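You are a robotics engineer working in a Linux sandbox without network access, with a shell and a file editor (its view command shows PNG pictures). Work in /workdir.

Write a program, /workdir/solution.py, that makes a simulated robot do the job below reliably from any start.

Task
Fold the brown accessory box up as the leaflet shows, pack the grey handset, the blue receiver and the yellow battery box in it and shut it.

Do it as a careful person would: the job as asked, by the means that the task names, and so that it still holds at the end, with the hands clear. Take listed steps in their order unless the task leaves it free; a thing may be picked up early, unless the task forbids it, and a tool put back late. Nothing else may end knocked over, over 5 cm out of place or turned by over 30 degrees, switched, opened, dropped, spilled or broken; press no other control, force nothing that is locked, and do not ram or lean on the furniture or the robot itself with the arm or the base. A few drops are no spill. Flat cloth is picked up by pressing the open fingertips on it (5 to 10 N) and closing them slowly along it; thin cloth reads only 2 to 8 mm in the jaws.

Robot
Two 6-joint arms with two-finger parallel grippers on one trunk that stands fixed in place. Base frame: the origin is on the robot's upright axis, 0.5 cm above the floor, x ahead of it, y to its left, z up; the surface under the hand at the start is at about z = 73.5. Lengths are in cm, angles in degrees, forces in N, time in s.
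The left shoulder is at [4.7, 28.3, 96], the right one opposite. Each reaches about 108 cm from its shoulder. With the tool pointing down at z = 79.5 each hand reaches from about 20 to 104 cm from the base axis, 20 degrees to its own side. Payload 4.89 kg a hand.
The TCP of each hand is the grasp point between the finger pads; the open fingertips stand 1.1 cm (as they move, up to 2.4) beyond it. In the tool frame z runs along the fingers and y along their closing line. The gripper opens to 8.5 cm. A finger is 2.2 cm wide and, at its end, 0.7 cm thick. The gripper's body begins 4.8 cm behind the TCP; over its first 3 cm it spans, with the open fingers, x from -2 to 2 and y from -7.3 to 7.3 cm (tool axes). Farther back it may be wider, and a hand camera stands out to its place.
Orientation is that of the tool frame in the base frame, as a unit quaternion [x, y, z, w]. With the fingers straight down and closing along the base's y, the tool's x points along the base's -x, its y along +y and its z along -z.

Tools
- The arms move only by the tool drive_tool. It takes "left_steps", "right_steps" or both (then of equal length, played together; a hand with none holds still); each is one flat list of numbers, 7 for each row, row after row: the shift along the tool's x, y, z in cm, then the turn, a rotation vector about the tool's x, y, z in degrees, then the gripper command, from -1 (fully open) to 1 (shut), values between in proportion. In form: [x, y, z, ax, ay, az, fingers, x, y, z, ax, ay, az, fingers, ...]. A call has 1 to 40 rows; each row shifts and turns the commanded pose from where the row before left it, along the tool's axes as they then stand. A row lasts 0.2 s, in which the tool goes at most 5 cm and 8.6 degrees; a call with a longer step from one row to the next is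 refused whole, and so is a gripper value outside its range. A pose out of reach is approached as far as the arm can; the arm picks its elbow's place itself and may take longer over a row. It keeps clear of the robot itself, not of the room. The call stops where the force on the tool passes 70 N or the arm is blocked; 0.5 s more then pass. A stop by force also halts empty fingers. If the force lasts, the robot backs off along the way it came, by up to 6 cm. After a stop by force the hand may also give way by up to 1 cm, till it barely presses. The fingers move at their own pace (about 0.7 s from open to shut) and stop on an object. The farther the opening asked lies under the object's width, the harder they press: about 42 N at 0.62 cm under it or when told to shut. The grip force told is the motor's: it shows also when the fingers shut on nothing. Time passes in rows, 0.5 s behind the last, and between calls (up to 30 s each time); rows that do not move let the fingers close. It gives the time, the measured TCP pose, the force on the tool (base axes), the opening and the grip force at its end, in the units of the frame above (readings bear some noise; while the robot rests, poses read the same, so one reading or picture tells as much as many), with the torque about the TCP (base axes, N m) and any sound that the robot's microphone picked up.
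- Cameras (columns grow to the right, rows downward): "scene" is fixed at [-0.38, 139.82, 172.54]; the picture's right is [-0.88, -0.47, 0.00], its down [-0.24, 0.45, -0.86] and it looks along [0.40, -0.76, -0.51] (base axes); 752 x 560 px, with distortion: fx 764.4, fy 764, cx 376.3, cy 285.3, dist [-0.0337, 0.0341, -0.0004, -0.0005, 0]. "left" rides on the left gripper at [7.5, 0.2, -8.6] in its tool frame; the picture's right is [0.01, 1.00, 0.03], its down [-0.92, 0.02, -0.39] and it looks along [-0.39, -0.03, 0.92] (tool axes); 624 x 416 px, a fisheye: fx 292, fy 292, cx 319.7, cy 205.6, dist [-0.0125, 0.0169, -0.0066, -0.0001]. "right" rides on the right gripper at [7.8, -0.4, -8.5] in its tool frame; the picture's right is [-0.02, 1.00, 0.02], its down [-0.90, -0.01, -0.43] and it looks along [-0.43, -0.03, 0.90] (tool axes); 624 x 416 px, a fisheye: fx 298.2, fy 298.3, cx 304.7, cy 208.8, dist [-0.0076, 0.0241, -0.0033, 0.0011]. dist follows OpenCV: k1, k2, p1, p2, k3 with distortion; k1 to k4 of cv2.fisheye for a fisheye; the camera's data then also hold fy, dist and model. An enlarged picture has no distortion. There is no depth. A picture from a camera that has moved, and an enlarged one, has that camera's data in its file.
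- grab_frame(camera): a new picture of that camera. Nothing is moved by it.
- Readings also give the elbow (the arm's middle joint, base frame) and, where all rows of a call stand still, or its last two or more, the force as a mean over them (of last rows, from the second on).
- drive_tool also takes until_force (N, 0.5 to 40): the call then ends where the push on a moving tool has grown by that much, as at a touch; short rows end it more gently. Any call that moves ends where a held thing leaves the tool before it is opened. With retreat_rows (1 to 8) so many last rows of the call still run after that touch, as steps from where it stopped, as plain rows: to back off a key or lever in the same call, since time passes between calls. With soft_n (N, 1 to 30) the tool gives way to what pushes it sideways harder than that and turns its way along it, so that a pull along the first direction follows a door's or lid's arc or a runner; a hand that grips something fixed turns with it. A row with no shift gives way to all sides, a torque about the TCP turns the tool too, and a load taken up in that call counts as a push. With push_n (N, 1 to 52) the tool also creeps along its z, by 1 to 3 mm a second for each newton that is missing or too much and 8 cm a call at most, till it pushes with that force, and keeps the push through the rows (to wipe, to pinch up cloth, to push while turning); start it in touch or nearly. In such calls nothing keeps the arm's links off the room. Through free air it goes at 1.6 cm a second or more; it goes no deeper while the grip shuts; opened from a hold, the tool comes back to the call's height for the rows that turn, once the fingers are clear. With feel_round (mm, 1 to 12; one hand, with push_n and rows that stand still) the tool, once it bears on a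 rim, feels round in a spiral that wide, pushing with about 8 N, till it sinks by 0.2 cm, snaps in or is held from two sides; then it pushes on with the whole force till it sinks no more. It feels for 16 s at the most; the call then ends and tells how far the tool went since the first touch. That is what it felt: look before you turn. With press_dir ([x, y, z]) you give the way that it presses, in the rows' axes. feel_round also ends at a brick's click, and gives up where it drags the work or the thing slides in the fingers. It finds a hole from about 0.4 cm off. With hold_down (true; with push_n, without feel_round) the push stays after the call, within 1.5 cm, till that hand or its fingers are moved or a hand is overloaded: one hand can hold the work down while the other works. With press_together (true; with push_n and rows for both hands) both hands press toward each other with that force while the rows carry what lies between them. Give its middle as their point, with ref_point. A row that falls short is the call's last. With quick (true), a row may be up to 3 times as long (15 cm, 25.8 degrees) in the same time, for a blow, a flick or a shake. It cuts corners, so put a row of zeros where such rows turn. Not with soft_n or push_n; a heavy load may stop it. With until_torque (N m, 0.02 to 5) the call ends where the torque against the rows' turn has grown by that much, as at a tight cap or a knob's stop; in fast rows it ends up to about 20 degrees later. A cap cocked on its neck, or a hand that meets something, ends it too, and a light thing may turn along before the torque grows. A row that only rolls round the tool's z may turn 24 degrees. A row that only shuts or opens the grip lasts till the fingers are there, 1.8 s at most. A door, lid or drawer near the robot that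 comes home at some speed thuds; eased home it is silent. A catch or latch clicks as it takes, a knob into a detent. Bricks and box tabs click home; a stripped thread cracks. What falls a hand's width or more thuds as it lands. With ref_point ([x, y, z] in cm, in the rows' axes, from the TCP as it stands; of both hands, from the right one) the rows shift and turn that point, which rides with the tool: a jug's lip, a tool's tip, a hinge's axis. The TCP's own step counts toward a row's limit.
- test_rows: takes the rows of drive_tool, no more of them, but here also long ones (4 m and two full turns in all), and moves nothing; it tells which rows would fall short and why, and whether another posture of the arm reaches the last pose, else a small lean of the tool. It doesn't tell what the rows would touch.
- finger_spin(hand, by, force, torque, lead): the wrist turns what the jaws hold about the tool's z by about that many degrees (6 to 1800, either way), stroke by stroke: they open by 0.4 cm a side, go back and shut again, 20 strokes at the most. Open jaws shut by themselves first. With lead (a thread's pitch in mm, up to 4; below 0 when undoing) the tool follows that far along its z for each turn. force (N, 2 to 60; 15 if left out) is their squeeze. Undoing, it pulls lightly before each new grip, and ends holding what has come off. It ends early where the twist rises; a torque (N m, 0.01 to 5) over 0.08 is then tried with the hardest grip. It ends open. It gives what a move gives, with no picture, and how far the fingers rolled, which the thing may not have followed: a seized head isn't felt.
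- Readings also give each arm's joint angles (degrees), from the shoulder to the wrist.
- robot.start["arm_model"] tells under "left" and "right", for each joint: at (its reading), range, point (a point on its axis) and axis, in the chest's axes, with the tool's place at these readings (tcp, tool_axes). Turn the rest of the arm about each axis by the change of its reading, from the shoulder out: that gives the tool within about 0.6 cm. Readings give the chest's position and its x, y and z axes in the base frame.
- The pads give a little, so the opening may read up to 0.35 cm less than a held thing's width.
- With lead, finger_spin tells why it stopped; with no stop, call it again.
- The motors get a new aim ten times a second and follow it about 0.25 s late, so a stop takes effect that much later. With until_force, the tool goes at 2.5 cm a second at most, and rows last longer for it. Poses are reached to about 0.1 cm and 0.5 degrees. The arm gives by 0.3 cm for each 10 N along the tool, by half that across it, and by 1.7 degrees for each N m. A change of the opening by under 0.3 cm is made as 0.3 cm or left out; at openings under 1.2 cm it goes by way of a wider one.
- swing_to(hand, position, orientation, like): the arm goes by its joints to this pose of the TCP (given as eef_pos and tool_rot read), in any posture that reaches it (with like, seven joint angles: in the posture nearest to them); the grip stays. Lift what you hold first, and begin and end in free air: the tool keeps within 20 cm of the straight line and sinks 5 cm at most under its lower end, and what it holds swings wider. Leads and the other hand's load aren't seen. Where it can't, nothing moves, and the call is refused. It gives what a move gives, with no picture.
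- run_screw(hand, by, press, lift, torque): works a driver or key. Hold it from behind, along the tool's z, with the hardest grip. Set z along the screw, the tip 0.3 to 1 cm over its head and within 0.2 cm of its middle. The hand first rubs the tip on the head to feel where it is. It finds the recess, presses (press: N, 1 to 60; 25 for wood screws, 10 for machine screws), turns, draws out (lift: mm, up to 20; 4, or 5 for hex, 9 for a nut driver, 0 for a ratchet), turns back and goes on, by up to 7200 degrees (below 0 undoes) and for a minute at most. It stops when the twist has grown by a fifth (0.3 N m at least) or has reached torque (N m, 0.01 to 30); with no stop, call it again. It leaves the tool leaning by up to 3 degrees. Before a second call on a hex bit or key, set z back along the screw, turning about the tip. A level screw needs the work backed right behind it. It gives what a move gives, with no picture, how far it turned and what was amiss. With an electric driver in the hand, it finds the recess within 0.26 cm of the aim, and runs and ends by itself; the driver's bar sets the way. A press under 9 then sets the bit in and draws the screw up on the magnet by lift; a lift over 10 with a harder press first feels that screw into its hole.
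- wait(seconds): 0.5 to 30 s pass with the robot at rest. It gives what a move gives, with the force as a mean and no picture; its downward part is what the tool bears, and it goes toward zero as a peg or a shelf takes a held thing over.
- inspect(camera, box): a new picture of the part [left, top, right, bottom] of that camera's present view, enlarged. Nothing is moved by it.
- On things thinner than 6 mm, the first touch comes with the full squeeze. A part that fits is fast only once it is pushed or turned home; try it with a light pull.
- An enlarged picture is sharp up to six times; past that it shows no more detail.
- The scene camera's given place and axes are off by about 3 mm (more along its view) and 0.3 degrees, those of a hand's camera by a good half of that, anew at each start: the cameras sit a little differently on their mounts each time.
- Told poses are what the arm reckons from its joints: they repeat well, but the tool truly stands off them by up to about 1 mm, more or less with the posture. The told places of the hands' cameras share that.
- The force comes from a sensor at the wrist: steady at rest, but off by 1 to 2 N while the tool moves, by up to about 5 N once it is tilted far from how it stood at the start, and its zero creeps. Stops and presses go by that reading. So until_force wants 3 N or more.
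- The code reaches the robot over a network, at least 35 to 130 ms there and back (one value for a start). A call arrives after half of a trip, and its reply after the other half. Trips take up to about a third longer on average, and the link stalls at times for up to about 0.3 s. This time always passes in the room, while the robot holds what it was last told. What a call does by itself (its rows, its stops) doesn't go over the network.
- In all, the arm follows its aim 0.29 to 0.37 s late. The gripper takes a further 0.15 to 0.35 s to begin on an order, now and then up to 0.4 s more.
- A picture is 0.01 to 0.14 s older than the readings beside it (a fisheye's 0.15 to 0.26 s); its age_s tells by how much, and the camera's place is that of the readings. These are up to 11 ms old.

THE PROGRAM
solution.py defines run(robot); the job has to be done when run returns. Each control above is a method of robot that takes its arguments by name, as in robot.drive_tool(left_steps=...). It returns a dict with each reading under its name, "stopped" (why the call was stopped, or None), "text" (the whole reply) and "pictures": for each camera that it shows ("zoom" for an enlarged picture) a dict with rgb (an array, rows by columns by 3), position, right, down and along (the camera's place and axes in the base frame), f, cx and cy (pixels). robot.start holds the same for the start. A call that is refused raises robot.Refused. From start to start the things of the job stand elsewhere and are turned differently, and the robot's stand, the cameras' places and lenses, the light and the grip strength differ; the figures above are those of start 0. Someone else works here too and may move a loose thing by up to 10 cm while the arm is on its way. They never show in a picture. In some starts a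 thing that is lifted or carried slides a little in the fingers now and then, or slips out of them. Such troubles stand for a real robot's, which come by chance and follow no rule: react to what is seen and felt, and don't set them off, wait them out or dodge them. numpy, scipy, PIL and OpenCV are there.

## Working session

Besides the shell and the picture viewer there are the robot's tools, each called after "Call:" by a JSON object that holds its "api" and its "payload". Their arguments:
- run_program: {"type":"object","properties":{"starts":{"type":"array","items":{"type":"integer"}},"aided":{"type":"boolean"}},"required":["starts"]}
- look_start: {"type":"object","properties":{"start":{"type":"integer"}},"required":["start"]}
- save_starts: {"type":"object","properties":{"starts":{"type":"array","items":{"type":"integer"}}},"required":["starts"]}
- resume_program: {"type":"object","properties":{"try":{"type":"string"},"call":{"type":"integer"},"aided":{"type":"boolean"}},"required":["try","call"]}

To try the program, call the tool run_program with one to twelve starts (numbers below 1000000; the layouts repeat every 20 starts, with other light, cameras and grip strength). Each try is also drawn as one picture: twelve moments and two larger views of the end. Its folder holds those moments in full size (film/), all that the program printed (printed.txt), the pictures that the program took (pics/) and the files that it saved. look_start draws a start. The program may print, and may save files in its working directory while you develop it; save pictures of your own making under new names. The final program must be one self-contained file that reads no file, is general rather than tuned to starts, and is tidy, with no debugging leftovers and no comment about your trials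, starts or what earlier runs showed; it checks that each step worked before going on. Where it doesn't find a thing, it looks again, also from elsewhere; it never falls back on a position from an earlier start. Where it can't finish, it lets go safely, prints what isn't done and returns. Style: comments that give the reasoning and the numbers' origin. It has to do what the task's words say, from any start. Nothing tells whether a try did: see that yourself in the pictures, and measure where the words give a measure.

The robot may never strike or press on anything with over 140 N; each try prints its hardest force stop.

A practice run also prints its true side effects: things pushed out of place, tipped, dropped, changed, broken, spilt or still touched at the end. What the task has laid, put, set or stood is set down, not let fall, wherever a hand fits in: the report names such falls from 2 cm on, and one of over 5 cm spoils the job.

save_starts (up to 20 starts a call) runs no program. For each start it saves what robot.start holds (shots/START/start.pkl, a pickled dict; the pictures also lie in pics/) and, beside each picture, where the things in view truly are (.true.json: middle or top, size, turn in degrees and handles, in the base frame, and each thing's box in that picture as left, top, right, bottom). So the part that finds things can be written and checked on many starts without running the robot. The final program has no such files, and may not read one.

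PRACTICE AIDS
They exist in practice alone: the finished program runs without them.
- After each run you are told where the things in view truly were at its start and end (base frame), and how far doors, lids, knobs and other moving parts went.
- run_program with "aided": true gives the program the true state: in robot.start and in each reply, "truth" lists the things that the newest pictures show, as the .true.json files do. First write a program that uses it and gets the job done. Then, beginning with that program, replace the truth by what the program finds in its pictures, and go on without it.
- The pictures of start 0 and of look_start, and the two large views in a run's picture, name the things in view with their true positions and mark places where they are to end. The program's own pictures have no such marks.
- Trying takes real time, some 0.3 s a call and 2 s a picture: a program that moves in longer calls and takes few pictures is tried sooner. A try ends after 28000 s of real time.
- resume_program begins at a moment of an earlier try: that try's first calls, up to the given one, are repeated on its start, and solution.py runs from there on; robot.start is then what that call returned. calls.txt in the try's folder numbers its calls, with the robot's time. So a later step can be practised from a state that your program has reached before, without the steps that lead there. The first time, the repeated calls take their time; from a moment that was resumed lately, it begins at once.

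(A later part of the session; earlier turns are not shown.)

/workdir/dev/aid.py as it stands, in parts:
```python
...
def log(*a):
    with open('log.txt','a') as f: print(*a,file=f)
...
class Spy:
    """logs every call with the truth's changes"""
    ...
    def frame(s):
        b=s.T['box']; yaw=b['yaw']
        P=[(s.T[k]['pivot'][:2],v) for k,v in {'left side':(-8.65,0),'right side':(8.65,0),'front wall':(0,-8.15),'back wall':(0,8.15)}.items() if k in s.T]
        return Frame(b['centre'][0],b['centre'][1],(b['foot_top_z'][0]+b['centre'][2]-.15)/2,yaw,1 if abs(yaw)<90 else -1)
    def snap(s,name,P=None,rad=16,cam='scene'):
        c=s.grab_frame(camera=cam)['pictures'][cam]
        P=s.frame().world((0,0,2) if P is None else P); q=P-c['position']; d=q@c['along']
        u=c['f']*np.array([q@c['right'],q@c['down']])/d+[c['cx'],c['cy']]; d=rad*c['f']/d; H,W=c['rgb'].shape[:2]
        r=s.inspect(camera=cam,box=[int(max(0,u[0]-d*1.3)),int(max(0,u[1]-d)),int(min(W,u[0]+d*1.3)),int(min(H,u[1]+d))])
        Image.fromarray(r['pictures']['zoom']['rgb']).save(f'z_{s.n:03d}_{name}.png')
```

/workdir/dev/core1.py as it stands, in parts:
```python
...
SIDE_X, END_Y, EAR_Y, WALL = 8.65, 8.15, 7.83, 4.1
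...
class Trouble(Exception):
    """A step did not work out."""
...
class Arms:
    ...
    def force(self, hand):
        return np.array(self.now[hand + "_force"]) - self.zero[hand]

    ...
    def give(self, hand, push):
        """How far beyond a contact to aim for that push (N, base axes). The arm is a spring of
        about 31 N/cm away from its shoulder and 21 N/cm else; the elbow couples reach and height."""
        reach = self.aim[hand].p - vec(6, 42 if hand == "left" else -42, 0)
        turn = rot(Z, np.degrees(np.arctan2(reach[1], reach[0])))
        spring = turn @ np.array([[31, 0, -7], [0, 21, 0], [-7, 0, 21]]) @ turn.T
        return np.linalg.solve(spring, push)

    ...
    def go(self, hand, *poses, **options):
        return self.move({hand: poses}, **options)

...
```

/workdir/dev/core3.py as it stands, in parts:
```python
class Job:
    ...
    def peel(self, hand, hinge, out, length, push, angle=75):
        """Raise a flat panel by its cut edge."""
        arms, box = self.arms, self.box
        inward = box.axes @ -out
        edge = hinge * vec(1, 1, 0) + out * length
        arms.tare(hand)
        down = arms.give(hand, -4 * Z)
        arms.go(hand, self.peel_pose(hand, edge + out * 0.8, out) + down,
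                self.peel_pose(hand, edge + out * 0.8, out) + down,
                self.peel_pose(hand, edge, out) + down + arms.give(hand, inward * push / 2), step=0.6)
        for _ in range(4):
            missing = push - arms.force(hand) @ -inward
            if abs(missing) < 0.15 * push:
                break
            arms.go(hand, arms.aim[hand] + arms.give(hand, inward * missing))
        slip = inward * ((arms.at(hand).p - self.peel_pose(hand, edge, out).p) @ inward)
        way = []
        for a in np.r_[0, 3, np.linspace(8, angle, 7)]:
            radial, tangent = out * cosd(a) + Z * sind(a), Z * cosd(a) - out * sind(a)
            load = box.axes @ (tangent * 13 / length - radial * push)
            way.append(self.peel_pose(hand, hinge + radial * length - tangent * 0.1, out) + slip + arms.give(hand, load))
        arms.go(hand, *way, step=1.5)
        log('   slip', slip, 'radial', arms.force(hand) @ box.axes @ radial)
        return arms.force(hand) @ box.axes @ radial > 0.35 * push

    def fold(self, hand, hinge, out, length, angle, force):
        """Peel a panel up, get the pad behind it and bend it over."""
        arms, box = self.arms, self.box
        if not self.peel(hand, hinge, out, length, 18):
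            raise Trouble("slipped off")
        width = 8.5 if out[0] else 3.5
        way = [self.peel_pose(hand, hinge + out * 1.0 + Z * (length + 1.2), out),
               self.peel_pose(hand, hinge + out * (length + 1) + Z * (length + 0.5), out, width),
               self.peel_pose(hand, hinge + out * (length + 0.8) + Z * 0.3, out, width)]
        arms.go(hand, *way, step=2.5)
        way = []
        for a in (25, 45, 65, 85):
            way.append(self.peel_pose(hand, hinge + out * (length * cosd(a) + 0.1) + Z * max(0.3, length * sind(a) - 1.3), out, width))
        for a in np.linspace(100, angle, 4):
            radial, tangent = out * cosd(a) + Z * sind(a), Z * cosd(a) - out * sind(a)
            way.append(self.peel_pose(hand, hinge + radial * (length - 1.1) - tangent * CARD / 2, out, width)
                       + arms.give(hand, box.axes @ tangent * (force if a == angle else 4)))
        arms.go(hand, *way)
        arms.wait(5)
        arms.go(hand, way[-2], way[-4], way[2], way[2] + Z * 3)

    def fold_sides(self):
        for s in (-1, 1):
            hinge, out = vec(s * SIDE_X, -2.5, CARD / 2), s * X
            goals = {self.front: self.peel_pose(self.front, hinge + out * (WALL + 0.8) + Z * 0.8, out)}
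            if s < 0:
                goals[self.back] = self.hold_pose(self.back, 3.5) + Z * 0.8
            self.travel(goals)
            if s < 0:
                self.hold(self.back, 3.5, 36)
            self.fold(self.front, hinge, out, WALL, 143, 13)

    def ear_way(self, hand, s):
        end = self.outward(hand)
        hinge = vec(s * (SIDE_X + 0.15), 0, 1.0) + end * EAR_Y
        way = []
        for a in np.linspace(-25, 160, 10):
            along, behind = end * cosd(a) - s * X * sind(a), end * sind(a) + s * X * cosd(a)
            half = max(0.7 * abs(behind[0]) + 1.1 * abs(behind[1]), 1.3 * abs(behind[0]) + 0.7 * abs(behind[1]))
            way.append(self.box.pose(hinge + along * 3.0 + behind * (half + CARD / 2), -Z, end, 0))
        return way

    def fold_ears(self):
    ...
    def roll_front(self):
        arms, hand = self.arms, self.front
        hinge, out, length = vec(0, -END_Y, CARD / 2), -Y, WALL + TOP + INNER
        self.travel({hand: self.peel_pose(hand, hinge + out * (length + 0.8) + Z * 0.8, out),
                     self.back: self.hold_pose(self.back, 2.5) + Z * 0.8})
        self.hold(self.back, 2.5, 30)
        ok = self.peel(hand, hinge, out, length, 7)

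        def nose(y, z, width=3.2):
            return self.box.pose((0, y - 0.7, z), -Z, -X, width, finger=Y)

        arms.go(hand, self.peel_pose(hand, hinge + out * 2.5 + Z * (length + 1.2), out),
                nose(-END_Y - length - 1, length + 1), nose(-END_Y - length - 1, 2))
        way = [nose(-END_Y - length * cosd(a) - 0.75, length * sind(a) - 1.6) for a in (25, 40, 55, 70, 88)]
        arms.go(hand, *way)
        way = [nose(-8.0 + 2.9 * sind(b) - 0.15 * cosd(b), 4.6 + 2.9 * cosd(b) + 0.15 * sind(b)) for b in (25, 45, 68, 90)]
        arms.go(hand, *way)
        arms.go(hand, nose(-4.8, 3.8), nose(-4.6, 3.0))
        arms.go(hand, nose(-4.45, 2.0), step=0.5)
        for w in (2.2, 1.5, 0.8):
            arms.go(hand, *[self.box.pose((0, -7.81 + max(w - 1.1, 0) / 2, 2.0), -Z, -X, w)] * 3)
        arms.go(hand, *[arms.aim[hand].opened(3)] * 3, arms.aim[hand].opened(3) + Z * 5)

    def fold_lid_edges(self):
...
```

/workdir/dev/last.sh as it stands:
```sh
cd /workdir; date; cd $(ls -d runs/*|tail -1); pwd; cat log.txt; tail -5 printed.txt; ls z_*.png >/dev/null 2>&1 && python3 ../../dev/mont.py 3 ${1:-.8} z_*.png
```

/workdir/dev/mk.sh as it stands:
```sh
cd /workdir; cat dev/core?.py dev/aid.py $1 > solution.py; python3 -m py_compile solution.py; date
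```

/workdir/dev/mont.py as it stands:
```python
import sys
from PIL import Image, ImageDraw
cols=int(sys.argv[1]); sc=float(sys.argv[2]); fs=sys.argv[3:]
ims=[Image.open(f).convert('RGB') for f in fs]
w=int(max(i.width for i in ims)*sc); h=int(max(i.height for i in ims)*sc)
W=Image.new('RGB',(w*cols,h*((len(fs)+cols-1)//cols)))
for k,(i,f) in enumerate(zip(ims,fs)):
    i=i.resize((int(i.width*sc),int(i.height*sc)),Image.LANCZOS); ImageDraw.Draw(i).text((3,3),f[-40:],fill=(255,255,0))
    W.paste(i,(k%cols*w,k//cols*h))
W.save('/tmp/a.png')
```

```bash
sh /workdir/dev/last.sh
```

```text
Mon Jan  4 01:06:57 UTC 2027
/workdir/runs/009_start0
0 start 0s box[72.9, -0.5, 73.7] y-6 t0
1 travel 3s lF[0.0 0.0 0.4] w4.53 rF[0.2 0.5 0.7] w4.53 
2 run 5s lF[1.2 -0.5 9.6] w4.55 rF[0.7 0.1 10.3] w4.55 
3 run 7s lF[6.0 2.6 10.4] w4.47 rF[3.0 1.2 10.1] w4.6 box[66.3, -2.9, 73.7] y-3 t0
4 run 8s lF[0.0 -0.2 -0.2] w4.4 rF[0.2 0.3 0.3] w4.53 box[66.3, -3.0, 73.7] y-3 t0
5 travel 12s lF[-0.8 -0.6 3.1] w0.0 rF[0.4 0.1 0.5] w8.53 
6 hold 14s lF[-3.5 -3.6 42.4] w0.0 
7 peel 16s rF[-5.3 1.1 6.9] w8.55 
8 peel 16s rF[-16.7 1.5 5.6] w8.55 box[66.3, -2.9, 73.7] y-3 t0
9 peel 19s rF[-11.5 -0.5 14.9] w8.55 LS67 box[66.6, -2.9, 73.7] y-2 t0
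   slip [ 0.18 -0.01  0.  ] radial 16.956502032755687
10 fold 20s rF[-0.1 0.6 0.0] w8.53 LS31
11 fold 23s rF[-5.4 2.5 10.5] w8.55 LS138 LF-5 LB-5
12 wait 28s lF[2.0 -2.8 40.8] w0.0 rF[-3.0 1.9 9.7] w8.55 LS140 LF-11 LB-11
13 fold 31s rF[0.0 0.7 0.1] w8.53 LS81 LF-1 LB-1
14 travel 33s rF[0.1 0.2 0.1] w8.53 box[66.5, -2.9, 73.7] y-2 t0
15 peel 34s rF[14.4 0.3 3.3] w8.55 
16 peel 36s rF[16.1 -1.6 3.3] w8.55 box[66.5, -2.9, 73.7] y-3 t0
17 peel 38s rF[9.2 -1.7 11.7] w8.55 RS71 box[66.3, -2.8, 73.7] y-3 t0
   slip [ 0.14 -0.01 -0.  ] radial 13.582501632796726
18 fold 40s rF[-0.3 0.3 0.7] w8.53 RS33
19 fold 42s rF[12.3 1.8 8.3] w8.55 RS140 RF-8 RB-8 box[66.3, -2.9, 73.7] y-3 t0
20 wait 48s lF[-3.7 -1.0 42.9] w0.0 rF[9.6 1.8 6.6] w8.55 RS144 RF-21 RB-21
21 fold 49s rF[0.2 -0.1 -0.3] w8.53 RS83 RF-7 RB-7
24 travel 52s lF[-0.1 -1.0 2.7] w0.0 rF[0.1 0.3 0.0] w0.0 LID0 box[66.2, -2.8, 73.7] y-3 t0
25 hold 54s lF[-2.6 -0.7 21.9] w0.0 
26 fold_ears 57s rF[-0.9 0.5 0.8] w0.0 RS78 RF155
27 wait 62s lF[-2.1 -1.0 21.5] w0.0 rF[-0.5 0.0 0.3] w0.0 
28 fold_ears 64s rF[0.0 0.3 0.1] w0.0 RF91
29 travel 66s rF[0.6 0.4 0.5] w0.0 
30 fold_ears 69s rF[0.6 -0.1 0.3] w0.0 LS78 LF153
31 wait 74s lF[-1.6 -1.0 21.6] w0.0 rF[0.9 0.2 0.6] w0.0 LS77
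32 fold_ears 76s rF[0.1 0.2 -0.2] w0.0 LS76 LF88
33 travel 79s lF[0.0 0.3 0.1] w0.0 rF[-0.6 1.8 0.2] w0.0 box[66.2, -2.7, 73.7] y-3 t0
34 hold 80s rF[-1.3 3.8 18.6] w0.0 
35 fold_ears 83s lF[-0.6 1.0 0.2] w0.0 RS79 RB157
36 wait 88s lF[-0.6 0.7 0.4] w0.0 rF[-0.8 4.0 19.5] w0.0 RS78
37 fold_ears 90s lF[0.0 -0.3 -0.3] w0.0 RB91
38 travel 92s lF[0.1 0.3 0.4] w0.0 
39 fold_ears 94s lF[0.7 0.7 0.2] w0.0 LS78 LB156
40 wait 99s lF[0.8 0.4 0.3] w0.0 rF[-0.7 4.0 19.7] w0.0 LS77 LB155
41 fold_ears 101s lF[-0.1 0.1 -0.4] w0.0 LS76 LB90
44 travel 105s lF[-0.3 -0.7 3.3] w0.0 rF[0.1 0.4 0.2] w8.53 box[66.2, -2.8, 73.7] y-3 t0
45 hold 107s lF[-1.1 -4.0 35.4] w0.0 
46 peel 109s rF[-0.3 -5.8 4.9] w8.55 
47 peel 113s rF[0.3 0.4 0.0] w8.53 
   slip [-0.01 -0.11 -0.  ] radial -0.3645875589217898
48 roll_front 115s rF[0.3 0.2 0.4] w3.15 
49 roll_front 117s rF[-0.1 0.3 0.3] w3.15 
50 roll_front 119s rF[-0.1 0.2 0.5] w3.15 
51 roll_front 120s rF[0.1 -0.2 0.8] w3.15 
52 roll_front 121s rF[0.0 0.2 0.8] w3.15 
53 roll_front 122s rF[-0.1 0.4 0.4] w2.15 
54 roll_front 124s rF[-0.2 0.8 0.2] w1.45 
55 roll_front 125s rF[0.2 0.4 0.1] w0.72 
56 roll_front 127s rF[0.2 0.0 -0.4] w3.05 
59 travel 132s lF[-0.1 0.2 0.9] w8.53 rF[-0.1 0.6 0.7] w0.0 box[66.1, -2.7, 73.7] y-3 t0
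60 hold 133s rF[-0.8 5.5 40.1] w0.0 
61 peel 135s lF[4.0 -0.1 6.0] w8.55 
62 peel 136s lF[17.5 -0.1 5.1] w8.55 
63 peel 139s lF[10.6 1.2 10.9] w8.55 RW69
   slip [-0.2   0.01  0.  ] radial 12.457535454783905
64 fold 141s lF[-0.1 0.2 0.7] w8.53 RW33
65 fold 144s lF[1.7 -0.1 6.8] w8.6 RW154
66 wait 149s lF[1.4 0.3 6.0] w8.6 rF[-3.4 3.4 40.5] w0.0 RW157
67 fold 150s lF[-0.1 0.6 0.2] w8.53 RW91
68 travel 153s lF[0.3 -0.1 0.3] w8.53 
69 peel 154s lF[-14.8 0.2 6.7] w8.55 
70 peel 155s lF[-16.6 1.6 8.5] w8.55 
71 peel 158s lF[-12.8 3.4 13.2] w8.55 LW65 box[66.1, -2.8, 73.7] y-4 t0
   slip [-0.07  0.   -0.  ] radial 15.893735444908849
72 fold 159s lF[0.5 0.2 0.6] w8.53 LW30
73 fold 162s lF[-1.0 -0.6 6.0] w8.55 LW159
74 wait 167s lF[-0.5 -0.7 5.1] w8.55 rF[1.5 2.5 39.4] w0.0 LW160
75 fold 169s lF[0.4 0.2 -0.7] w8.53 LW94
76 travel 172s lF[0.4 -0.1 1.1] w8.53 
77 peel 174s lF[0.1 6.9 6.4] w8.55 
78 peel 175s lF[0.7 21.3 5.6] w8.55 
79 peel 176s lF[1.0 16.4 6.4] w8.55 
80 peel 178s lF[1.3 9.8 14.9] w8.55 FL72 box[66.1, -2.9, 73.7] y-3 t0
   slip [-0.01 -0.13  0.  ] radial 15.900764382490433
81 fold 180s lF[0.3 0.2 2.8] w3.48 FL28
82 fold 182s lF[1.2 0.3 5.7] w3.48 FL165
83 wait 188s lF[1.3 0.0 5.0] w3.48 rF[0.4 0.1 40.0] w0.0 RF90 FL166
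84 fold 190s lF[-0.2 0.3 0.3] w3.48 FL97
```

View /tmp/a.png

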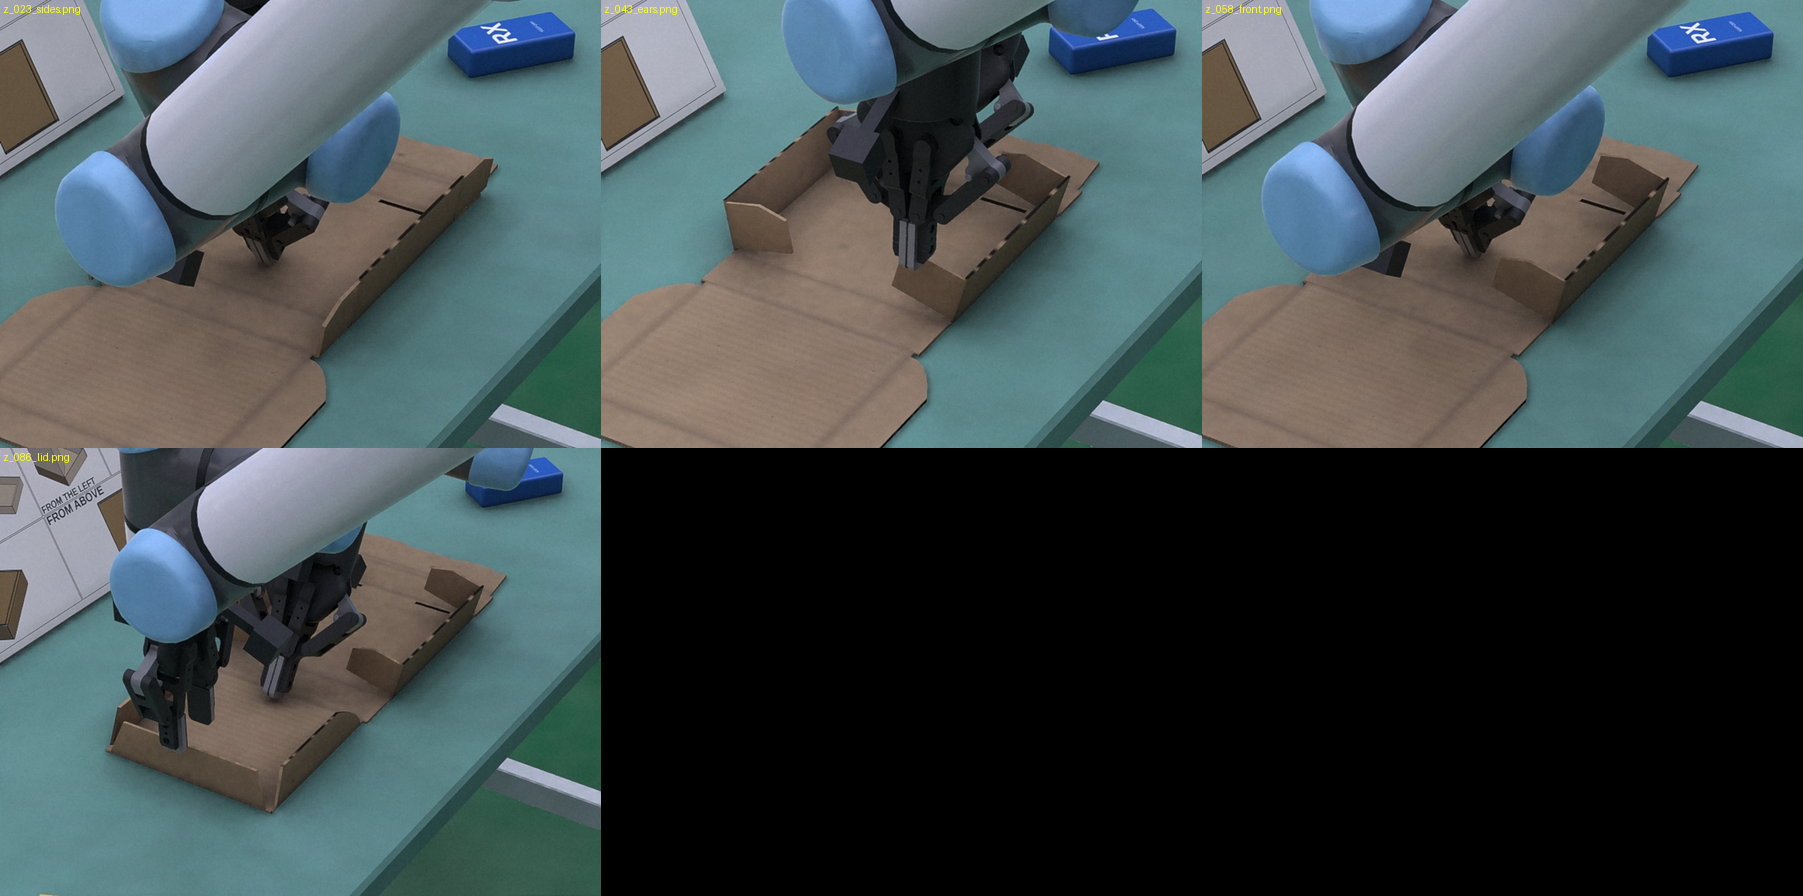

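```bash
cd /workdir; python3 - <<'EOF'
s=open('dev/core3.py').read()
s=s.replace("down = arms.give(hand, -4 * Z)","down = arms.give(hand, -2 * Z)")
s=s.replace("arms.give(hand, inward * push / 2), step=0.6)","arms.give(hand, inward * 12), step=0.6)")
s=s.replace("""            missing = push - arms.force(hand) @ -inward
            if abs(missing) < 0.15 * push:""","""            missing = 16 - arms.force(hand) @ -inward
            if missing < 5:""")
s=s.replace("ok = self.peel(hand, hinge, out, length, 7)","if not self.peel(hand, hinge, out, length, 11): raise Trouble('x')")
open('dev/core3.py','w').write(s)
EOF
cat >> dev/aid.py <<'EOF'
def dev(robot,f):
    spy=Spy(robot); job=Job(spy); job.box=spy.frame()
    try: f(spy,job,job.arms)
    except Trouble as e: log('TROUBLE',e); spy.snap('trouble')
EOF
cat > dev/m2.py <<'EOF'
def run(robot):
    def f(spy,job,arms):
        job.roll_front(); spy.snap('front')
        if spy.T['front wall']['now']<80: return
        job.box=spy.frame(); job.fold_lid_edges(); spy.snap('lid',(0,10,2),20)
    dev(robot,f)
EOF
sh dev/mk.sh dev/m2.py
```

```text
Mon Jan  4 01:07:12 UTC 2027
```

Call:
{"api": "resume_program", "payload": {"try": "009_start0", "call": 43, "aided": true}}

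```text
start 0: the program ran to its end; ended at 126 s after 14 calls; force stops 0; side effects: rk box is still touched; rk box inner is still touched; picture: runs/010_start0/film.png
truly, at the start (base frame, cm): brown accessory box middle [72.9, -0.5, 73.7], turned -6.0 degrees; grey handset middle [77.3, -34.2, 74.5], turned 153.0 degrees; brown accessory box inside top [72.9, -0.4, 73.8], turned -6.0 degrees; blue receiver middle [63.0, -35.9, 74.8], turned -40.0 degrees; yellow battery box middle [67.3, 46.1, 74.3], turned -159.0 degrees; brown accessory box left lid wing middle [65.3, 20.6, 73.7], turned to 0.0 degrees (shut 90.0, open 0.0); brown accessory box left back ear middle [63.3, 10.7, 73.7], turned to 0.0 degrees (shut 90.0, open 0.0); brown accessory box lid middle [75.0, 19.3, 73.7], turned to 0.0 degrees (shut 90.0, open 0.0); brown accessory box lid flap middle [76.0, 28.5, 73.7], turned to 0.0 degrees (shut 90.0, open 0.0); brown accessory box back wall middle [74.0, 9.6, 73.7], turned to -0.0 degrees (shut 90.0, open 0.0); brown accessory box right lid wing middle [84.7, 18.5, 73.7], turned to 0.0 degrees (shut 90.0, open 0.0); brown accessory box left side middle [62.2, 0.6, 73.7], turned to 0.0 degrees (shut 90.0, open 0.0); brown accessory box right back ear middle [84.6, 8.4, 73.7], turned to 0.0 degrees (shut 90.0, open 0.0); brown accessory box left front ear middle [61.2, -9.7, 73.7], turned to -0.0 degrees (shut 90.0, open 0.0); brown accessory box inner wall middle [71.3, -15.4, 73.7], turned to 0.0 degrees (shut 90.0, open 0.0); brown accessory box wall top middle [71.6, -13.1, 73.7], turned to 0.0 degrees (shut 90.0, open 0.0)
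truly, at the end (base frame, cm): brown accessory box middle [66.3, -2.6, 73.7], turned -3.0 degrees; grey handset middle [77.3, -34.2, 74.5], turned 153.0 degrees; brown accessory box inside top [66.3, -2.4, 73.8], turned -3.0 degrees; blue receiver middle [63.0, -35.9, 74.8], turned -40.0 degrees; yellow battery box middle [67.3, 46.1, 74.3], turned -159.0 degrees; brown accessory box wall top middle [65.8, -10.5, 77.9], turned to 73.9 degrees (shut 90.0, open 0.0); brown accessory box inner wall middle [65.9, -8.3, 78.6], turned to 2.1 degrees (shut 90.0, open 0.0); brown accessory box front wall middle [65.8, -10.8, 75.7], turned to 87.5 degrees (shut 90.0, open 0.0); brown accessory box right front ear middle [72.1, -10.5, 75.9], turned to 93.7 degrees (shut 90.0, open 0.0); brown accessory box left front ear middle [59.6, -9.9, 75.9], turned to 92.7 degrees (shut 90.0, open 0.0); brown accessory box back wall middle [66.8, 7.7, 73.7], turned to 0.0 degrees (shut 90.0, open 0.0); brown accessory box left back ear middle [60.2, 5.6, 75.9], turned to 89.7 degrees (shut 90.0, open 0.0); brown accessory box right back ear middle [73.2, 4.9, 75.9], turned to 90.6 degrees (shut 90.0, open 0.0); brown accessory box left side middle [57.5, -2.1, 75.7], turned to 86.0 degrees (shut 90.0, open 0.0); brown accessory box right side middle [75.0, -3.1, 75.7], turned to 85.7 degrees (shut 90.0, open 0.0); brown accessory box lid middle [67.4, 17.3, 73.7], turned to -0.0 degrees (shut 90.0, open 0.0)
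truly, parts that move: brown accessory box left lid wing turns from 90 (shut) to 0 (open) degrees: 0 at the start, 0 to 0.1 on the way, 0.1 at the end; brown accessory box left back ear turns from 90 (shut) to 0 (open) degrees: 0 at the start, -10.9 to 155.7 on the way, 89.7 at the end; brown accessory box lid turns from 90 (shut) to 0 (open) degrees: 0 at the start, -0.1 to 0 on the way, -0 at the end; brown accessory box lid flap turns from 90 (shut) to 0 (open) degrees: 0 at the start, 0 to 0 on the way, 0 at the end; brown accessory box back wall turns from 90 (shut) to 0 (open) degrees: -0 at the start, -0 to 0.1 on the way, 0 at the end; brown accessory box right lid wing turns from 90 (shut) to 0 (open) degrees: 0 at the start, 0 to 0.1 on the way, 0.1 at the end; brown accessory box left side turns from 90 (shut) to 0 (open) degrees: 0 at the start, 0 to 139.5 on the way, 86 at the end; brown accessory box right back ear turns from 90 (shut) to 0 (open) degrees: 0 at the start, -21 to 157.3 on the way, 90.6 at the end
```

```bash
sh /workdir/dev/last.sh
```

```text
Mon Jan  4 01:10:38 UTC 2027
/workdir/runs/010_start0
0 start 101s LS76 RS78 LF88 RF91 LB90 RB91 box[66.2, -2.7, 73.7] y-3 t0
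1 travel 105s lF[-0.7 -1.2 3.3] w0.0 rF[0.5 0.2 -0.1] w8.53 box[66.2, -2.8, 73.7] y-3 t0
2 hold 107s lF[-3.2 -5.0 35.6] w0.0 
3 peel 108s rF[0.4 -12.7 4.0] w8.55 box[66.2, -2.6, 73.7] y-3 t0
4 peel 112s rF[0.0 -3.8 7.0] w8.55 FW60 WT14 IW13
   slip [0.01 0.11 0.  ] radial 8.380311867070061
5 roll_front 115s rF[0.0 0.4 0.9] w3.15 FW26 WT-1
6 roll_front 117s rF[-1.3 -1.9 -0.4] w3.12 FW82 WT7 IW6
7 roll_front 118s rF[0.0 1.6 10.6] w3.25 RS77 LF117 RF118 FW95 WT55 IW13
8 roll_front 120s rF[-1.0 3.0 18.8] w3.45 LS91 RS91 LF120 RF119 FW92 WT85 IW10
9 roll_front 122s rF[-5.2 -3.2 34.1] w3.73 LS92 RS92 RF120 WT87 IW9
10 roll_front 123s rF[1.3 -3.5 13.3] w3.08 LS87 RS87 LF99 RF99 FW91 WT77 IW2
11 roll_front 124s rF[0.1 0.9 13.2] w3.08 LF95 RF96 FW88 WT79
12 roll_front 126s rF[-2.4 -0.4 5.7] w3.08 LS86 RS86 LF93 RF94 FW87 WT74 stopped in row 3 (right hand): the held thing left the tool; the commanded pose is now the measured one
TROUBLE a move was cut short: stopped in row 3 (right hand): the held thing left the tool; the commanded pose is now the measured one
14 inspect 0s box[66.3, -2.6, 73.7] y-3 t0
```

```bash
cd /workdir; ls runs/010_start0/film; python3 -c "
from PIL import Image
print(Image.open('runs/010_start0/film.png').size)"
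```

```text
00_0s.png
01_14s.png
02_28s.png
03_35s.png
04_47s.png
05_62s.png
06_76s.png
07_90s.png
08_105s.png
09_112s.png
10_126s.png
11_126s.png
(1280, 1000)
```

View /workdir/runs/010_start0/film.png

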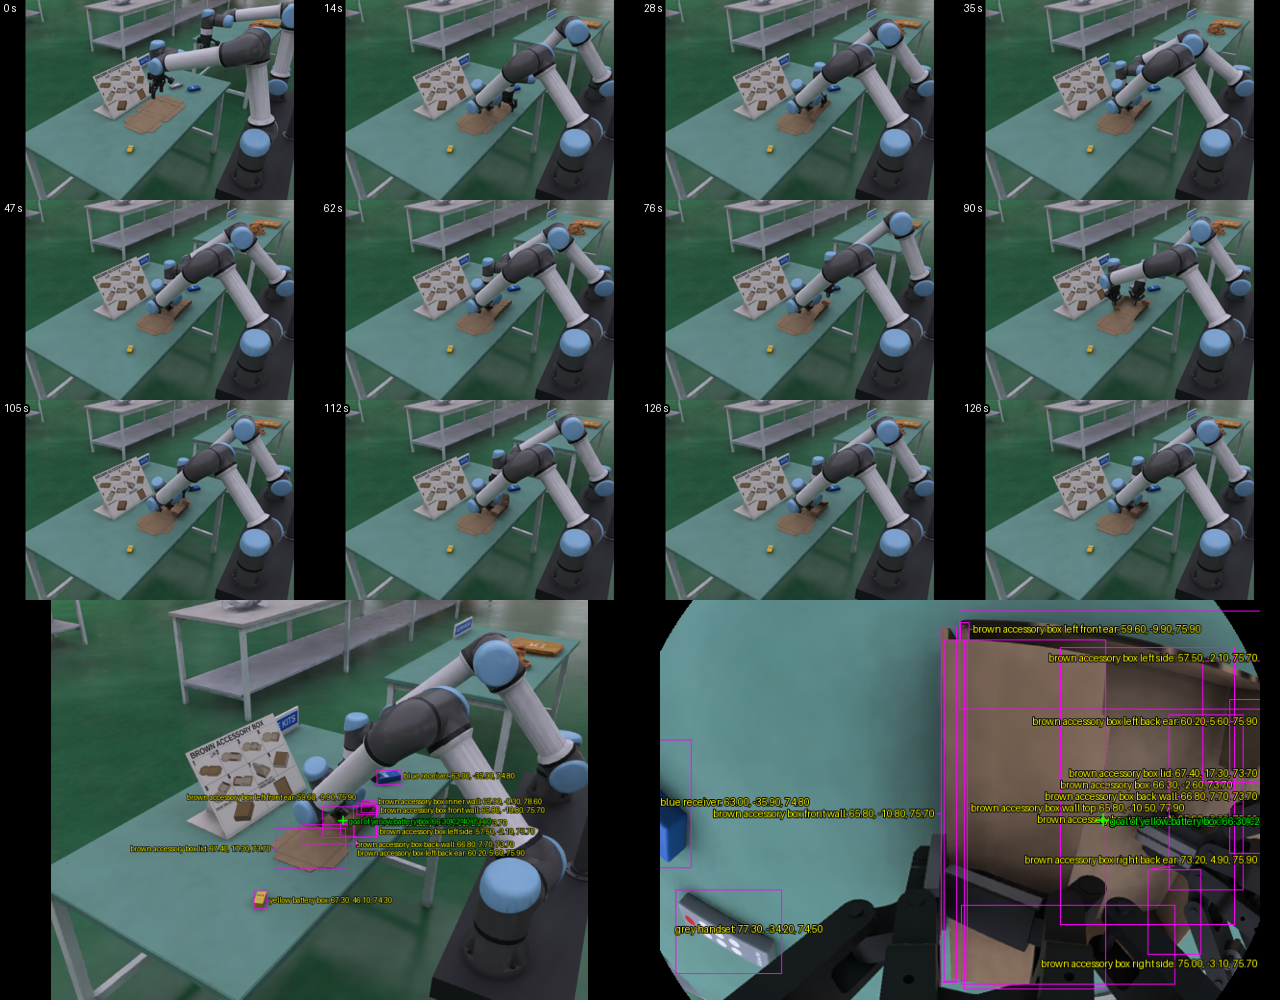

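```bash
cd /workdir; python3 - <<'EOF'
s=open('dev/core3.py').read()
s=s.replace("self.fold(self.front, hinge, out, WALL, 143, 13)","self.fold(self.front, hinge, out, WALL, 160, 14)")
s=s.replace("np.linspace(-25, 160, 10)","np.linspace(-55, 150, 11)")
s=s.replace("""        arms.go(hand, *way)
        arms.go(hand, nose(-4.8, 3.8), nose(-4.6, 3.0))
""","""        for p in way: arms.go(hand, p)
        arms.go(hand, nose(-4.8, 3.8))
        if arms.force(hand)[2] > 14: raise Trouble('jam')
        arms.go(hand, nose(-4.6, 3.0))
""")
open('dev/core3.py','w').write(s)
EOF
cat > dev/m2.py <<'EOF'
def run(robot):
    def f(spy,job,arms):
        job.fold_sides()
        job.box=spy.frame(); job.fold_ears(); spy.snap('ears')
        job.box=spy.frame(); job.roll_front(); spy.snap('front')
        if spy.T['front wall']['now']<80: return
        job.box=spy.frame(); job.fold_lid_edges(); spy.snap('lid',(0,10,2),20)
    dev(robot,f)
EOF
sh dev/mk.sh dev/m2.py
```

```text
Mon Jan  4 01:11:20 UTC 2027
```

Call:
{"api": "resume_program", "payload": {"try": "009_start0", "call": 4, "aided": true}}

```text
start 0: the program ran to its end; ended at 119 s after 48 calls; force stops 0; side effects: rk box is still touched; rk box roll is still touched; rk box inner is still touched; picture: runs/011_start0/film.png
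truly, at the start (base frame, cm): brown accessory box middle [72.9, -0.5, 73.7], turned -6.0 degrees; grey handset middle [77.3, -34.2, 74.5], turned 153.0 degrees; brown accessory box inside top [72.9, -0.4, 73.8], turned -6.0 degrees; blue receiver middle [63.0, -35.9, 74.8], turned -40.0 degrees; yellow battery box middle [67.3, 46.1, 74.3], turned -159.0 degrees; brown accessory box left lid wing middle [65.3, 20.6, 73.7], turned to 0.0 degrees (shut 90.0, open 0.0); brown accessory box left back ear middle [63.3, 10.7, 73.7], turned to 0.0 degrees (shut 90.0, open 0.0); brown accessory box lid middle [75.0, 19.3, 73.7], turned to 0.0 degrees (shut 90.0, open 0.0); brown accessory box lid flap middle [76.0, 28.5, 73.7], turned to 0.0 degrees (shut 90.0, open 0.0); brown accessory box back wall middle [74.0, 9.6, 73.7], turned to -0.0 degrees (shut 90.0, open 0.0); brown accessory box right lid wing middle [84.7, 18.5, 73.7], turned to 0.0 degrees (shut 90.0, open 0.0); brown accessory box left side middle [62.2, 0.6, 73.7], turned to 0.0 degrees (shut 90.0, open 0.0); brown accessory box right back ear middle [84.6, 8.4, 73.7], turned to 0.0 degrees (shut 90.0, open 0.0); brown accessory box left front ear middle [61.2, -9.7, 73.7], turned to -0.0 degrees (shut 90.0, open 0.0); brown accessory box inner wall middle [71.3, -15.4, 73.7], turned to 0.0 degrees (shut 90.0, open 0.0); brown accessory box wall top middle [71.6, -13.1, 73.7], turned to 0.0 degrees (shut 90.0, open 0.0)
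truly, at the end (base frame, cm): brown accessory box middle [64.7, -5.9, 73.7], turned 17.0 degrees; grey handset middle [77.3, -34.2, 74.5], turned 153.0 degrees; brown accessory box inside top [64.6, -5.8, 73.8], turned 17.0 degrees; blue receiver middle [63.0, -35.9, 74.8], turned -40.0 degrees; yellow battery box middle [67.3, 46.1, 74.3], turned -159.0 degrees; brown accessory box inner wall middle [66.4, -11.7, 78.3], turned to 9.3 degrees (shut 90.0, open 0.0); brown accessory box wall top middle [67.1, -13.9, 77.9], turned to 79.3 degrees (shut 90.0, open 0.0); brown accessory box front wall middle [67.1, -14.0, 75.7], turned to 82.8 degrees (shut 90.0, open 0.0); brown accessory box back wall middle [61.7, 3.9, 73.7], turned to 0.0 degrees (shut 90.0, open 0.0); brown accessory box left side middle [56.3, -8.4, 75.7], turned to 88.1 degrees (shut 90.0, open 0.0); brown accessory box right side middle [73.9, -3.1, 75.5], turned to 61.0 degrees (shut 90.0, open 0.0); brown accessory box right front ear middle [77.2, -12.9, 75.3], turned to -8.7 degrees (shut 90.0, open 0.0); brown accessory box right back ear middle [71.1, 6.6, 75.4], turned to -5.6 degrees (shut 90.0, open 0.0); brown accessory box left back ear middle [52.0, 0.2, 75.7], turned to -43.7 degrees (shut 90.0, open 0.0); brown accessory box left front ear middle [57.1, -18.0, 75.7], turned to -53.0 degrees (shut 90.0, open 0.0); brown accessory box lid middle [58.9, 13.2, 73.7], turned to -0.0 degrees (shut 90.0, open 0.0)
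truly, parts that move: brown accessory box left lid wing turns from 90 (shut) to 0 (open) degrees: 0 at the start, 0 to 0.1 on the way, 0.1 at the end; brown accessory box left back ear turns from 90 (shut) to 0 (open) degrees: 0 at the start, -78.4 to 0.1 on the way, -43.7 at the end; brown accessory box lid turns from 90 (shut) to 0 (open) degrees: 0 at the start, -0.1 to 0.2 on the way, -0 at the end; brown accessory box lid flap turns from 90 (shut) to 0 (open) degrees: 0 at the start, 0 to 0 on the way, 0 at the end; brown accessory box back wall turns from 90 (shut) to 0 (open) degrees: -0 at the start, -0 to 0.6 on the way, 0 at the end; brown accessory box right lid wing turns from 90 (shut) to 0 (open) degrees: 0 at the start, 0 to 0.7 on the way, 0.7 at the end; brown accessory box left side turns from 90 (shut) to 0 (open) degrees: 0 at the start, 0 to 160.6 on the way, 88.1 at the end; brown accessory box right back ear turns from 90 (shut) to 0 (open) degrees: 0 at the start, -70.9 to 0.1 on the way, -5.6 at the end
```

```bash
sh /workdir/dev/last.sh | grep -v 'travel\|hold\|slip'
```

```text
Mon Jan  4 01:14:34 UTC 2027
/workdir/runs/011_start0
0 start 8s box[66.3, -3.0, 73.7] y-3 t0
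3 peel 16s rF[-11.6 0.8 3.2] w8.55 
4 peel 18s rF[-10.9 -0.8 13.1] w8.55 LS68 box[66.5, -2.9, 73.7] y-3 t0
5 fold 20s rF[0.5 0.2 0.5] w8.53 LS31
6 fold 22s rF[-10.2 1.0 22.9] w8.55 LS144 LF-17 LB-17
7 wait 27s lF[1.9 -3.1 40.4] w0.0 rF[-3.8 3.3 11.0] w8.6 LS158 LF-68 LB-68
8 fold 30s rF[0.0 0.1 0.1] w8.53 LS90 LF-34 LB-34
10 peel 34s rF[15.7 -1.2 1.4] w8.55 box[66.4, -2.8, 73.7] y-3 t0
11 peel 36s rF[8.9 -1.0 10.5] w8.55 RS71 box[66.2, -2.8, 73.7] y-4 t0
12 fold 38s rF[0.0 -0.1 0.3] w8.53 RS33
13 fold 40s rF[9.6 0.2 19.3] w8.55 RS143 RF-15 RB-15
14 wait 46s lF[-4.0 -1.3 42.2] w0.0 rF[4.1 1.6 11.3] w8.55 RS158 RF-71 RB-71
15 fold 47s rF[0.1 -0.2 0.0] w8.53 RS90 RF-36 RB-36
18 fold_ears 54s rF[0.3 0.0 0.5] w0.0 RS42 RF-4 RB-4 box[63.3, -5.9, 73.7] y10 t0
19 wait 59s lF[-2.5 0.5 20.0] w0.0 rF[0.1 -0.1 0.3] w0.0 
20 fold_ears 61s rF[0.2 0.1 -0.4] w0.0 
22 fold_ears 66s rF[-2.9 -9.9 14.3] w0.0 LS161 RS44 LF-78 LB-78 RB-5 box[64.8, -5.8, 73.7] y17 t0
23 wait 70s lF[4.3 5.5 17.6] w0.0 rF[-3.0 -9.7 14.3] w0.0 
24 fold_ears 72s rF[0.0 0.4 0.0] w0.0 LS96 LF-44 LB-44 box[64.8, -5.9, 73.7] y17 t0
27 fold_ears 80s lF[2.9 3.5 -0.3] w0.0 RS95 RF-14 box[64.7, -6.1, 73.7] y17 t0
28 wait 85s lF[2.6 3.6 -0.1] w0.0 rF[-0.6 -1.3 21.5] w0.0 
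29 fold_ears 87s lF[0.0 0.3 -0.4] w0.0 RS71
31 fold_ears 92s lF[0.3 0.6 -0.1] w0.0 
32 wait 96s lF[0.3 0.7 0.1] w0.0 rF[-0.3 -1.0 21.4] w0.0 
33 fold_ears 98s lF[0.2 0.0 -0.7] w0.0 box[64.7, -6.0, 73.7] y17 t0
38 peel 106s rF[3.6 -12.7 3.8] w8.55 
39 peel 109s rF[3.8 -2.5 4.7] w8.55 RS61 FW62 WT13 IW12 box[64.7, -5.9, 73.7] y17 t0
40 roll_front 112s rF[0.2 0.1 0.5] w3.2 FW29 WT0 IW0
41 roll_front 113s rF[1.1 -1.7 -0.4] w3.15 LF-59 FW82 WT8 IW7
42 roll_front 114s rF[1.8 -3.4 0.4] w3.2 LF-76 FW89 WT14 IW12
43 roll_front 115s rF[-0.5 -2.3 4.4] w3.27 LS94 WT23 IW13
44 roll_front 116s rF[0.3 -1.5 5.6] w3.33 LF-73 WT40
45 roll_front 117s rF[-0.5 1.0 7.2] w3.35 LS92 LF-66 FW87 WT59 IW12
46 roll_front 118s rF[-2.2 -2.4 14.6] w3.33 LS88 LF-53 FW83 WT79 IW9
TROUBLE jam
```

```bash
cd /workdir && ls -R dev | head -50 && ls runs
```

```text
dev:
aid.py
core1.py
core3.py
e1.py
e2.py
fitc.py
geo.py
last.sh
lib0.py
m1.py
m2.py
mk.sh
mont.py
rect.py
top.py
002_start4
003_start4
004_start4
005_start4
006_start4
007_start4
008_start0
009_start0
010_start0
011_start0
```

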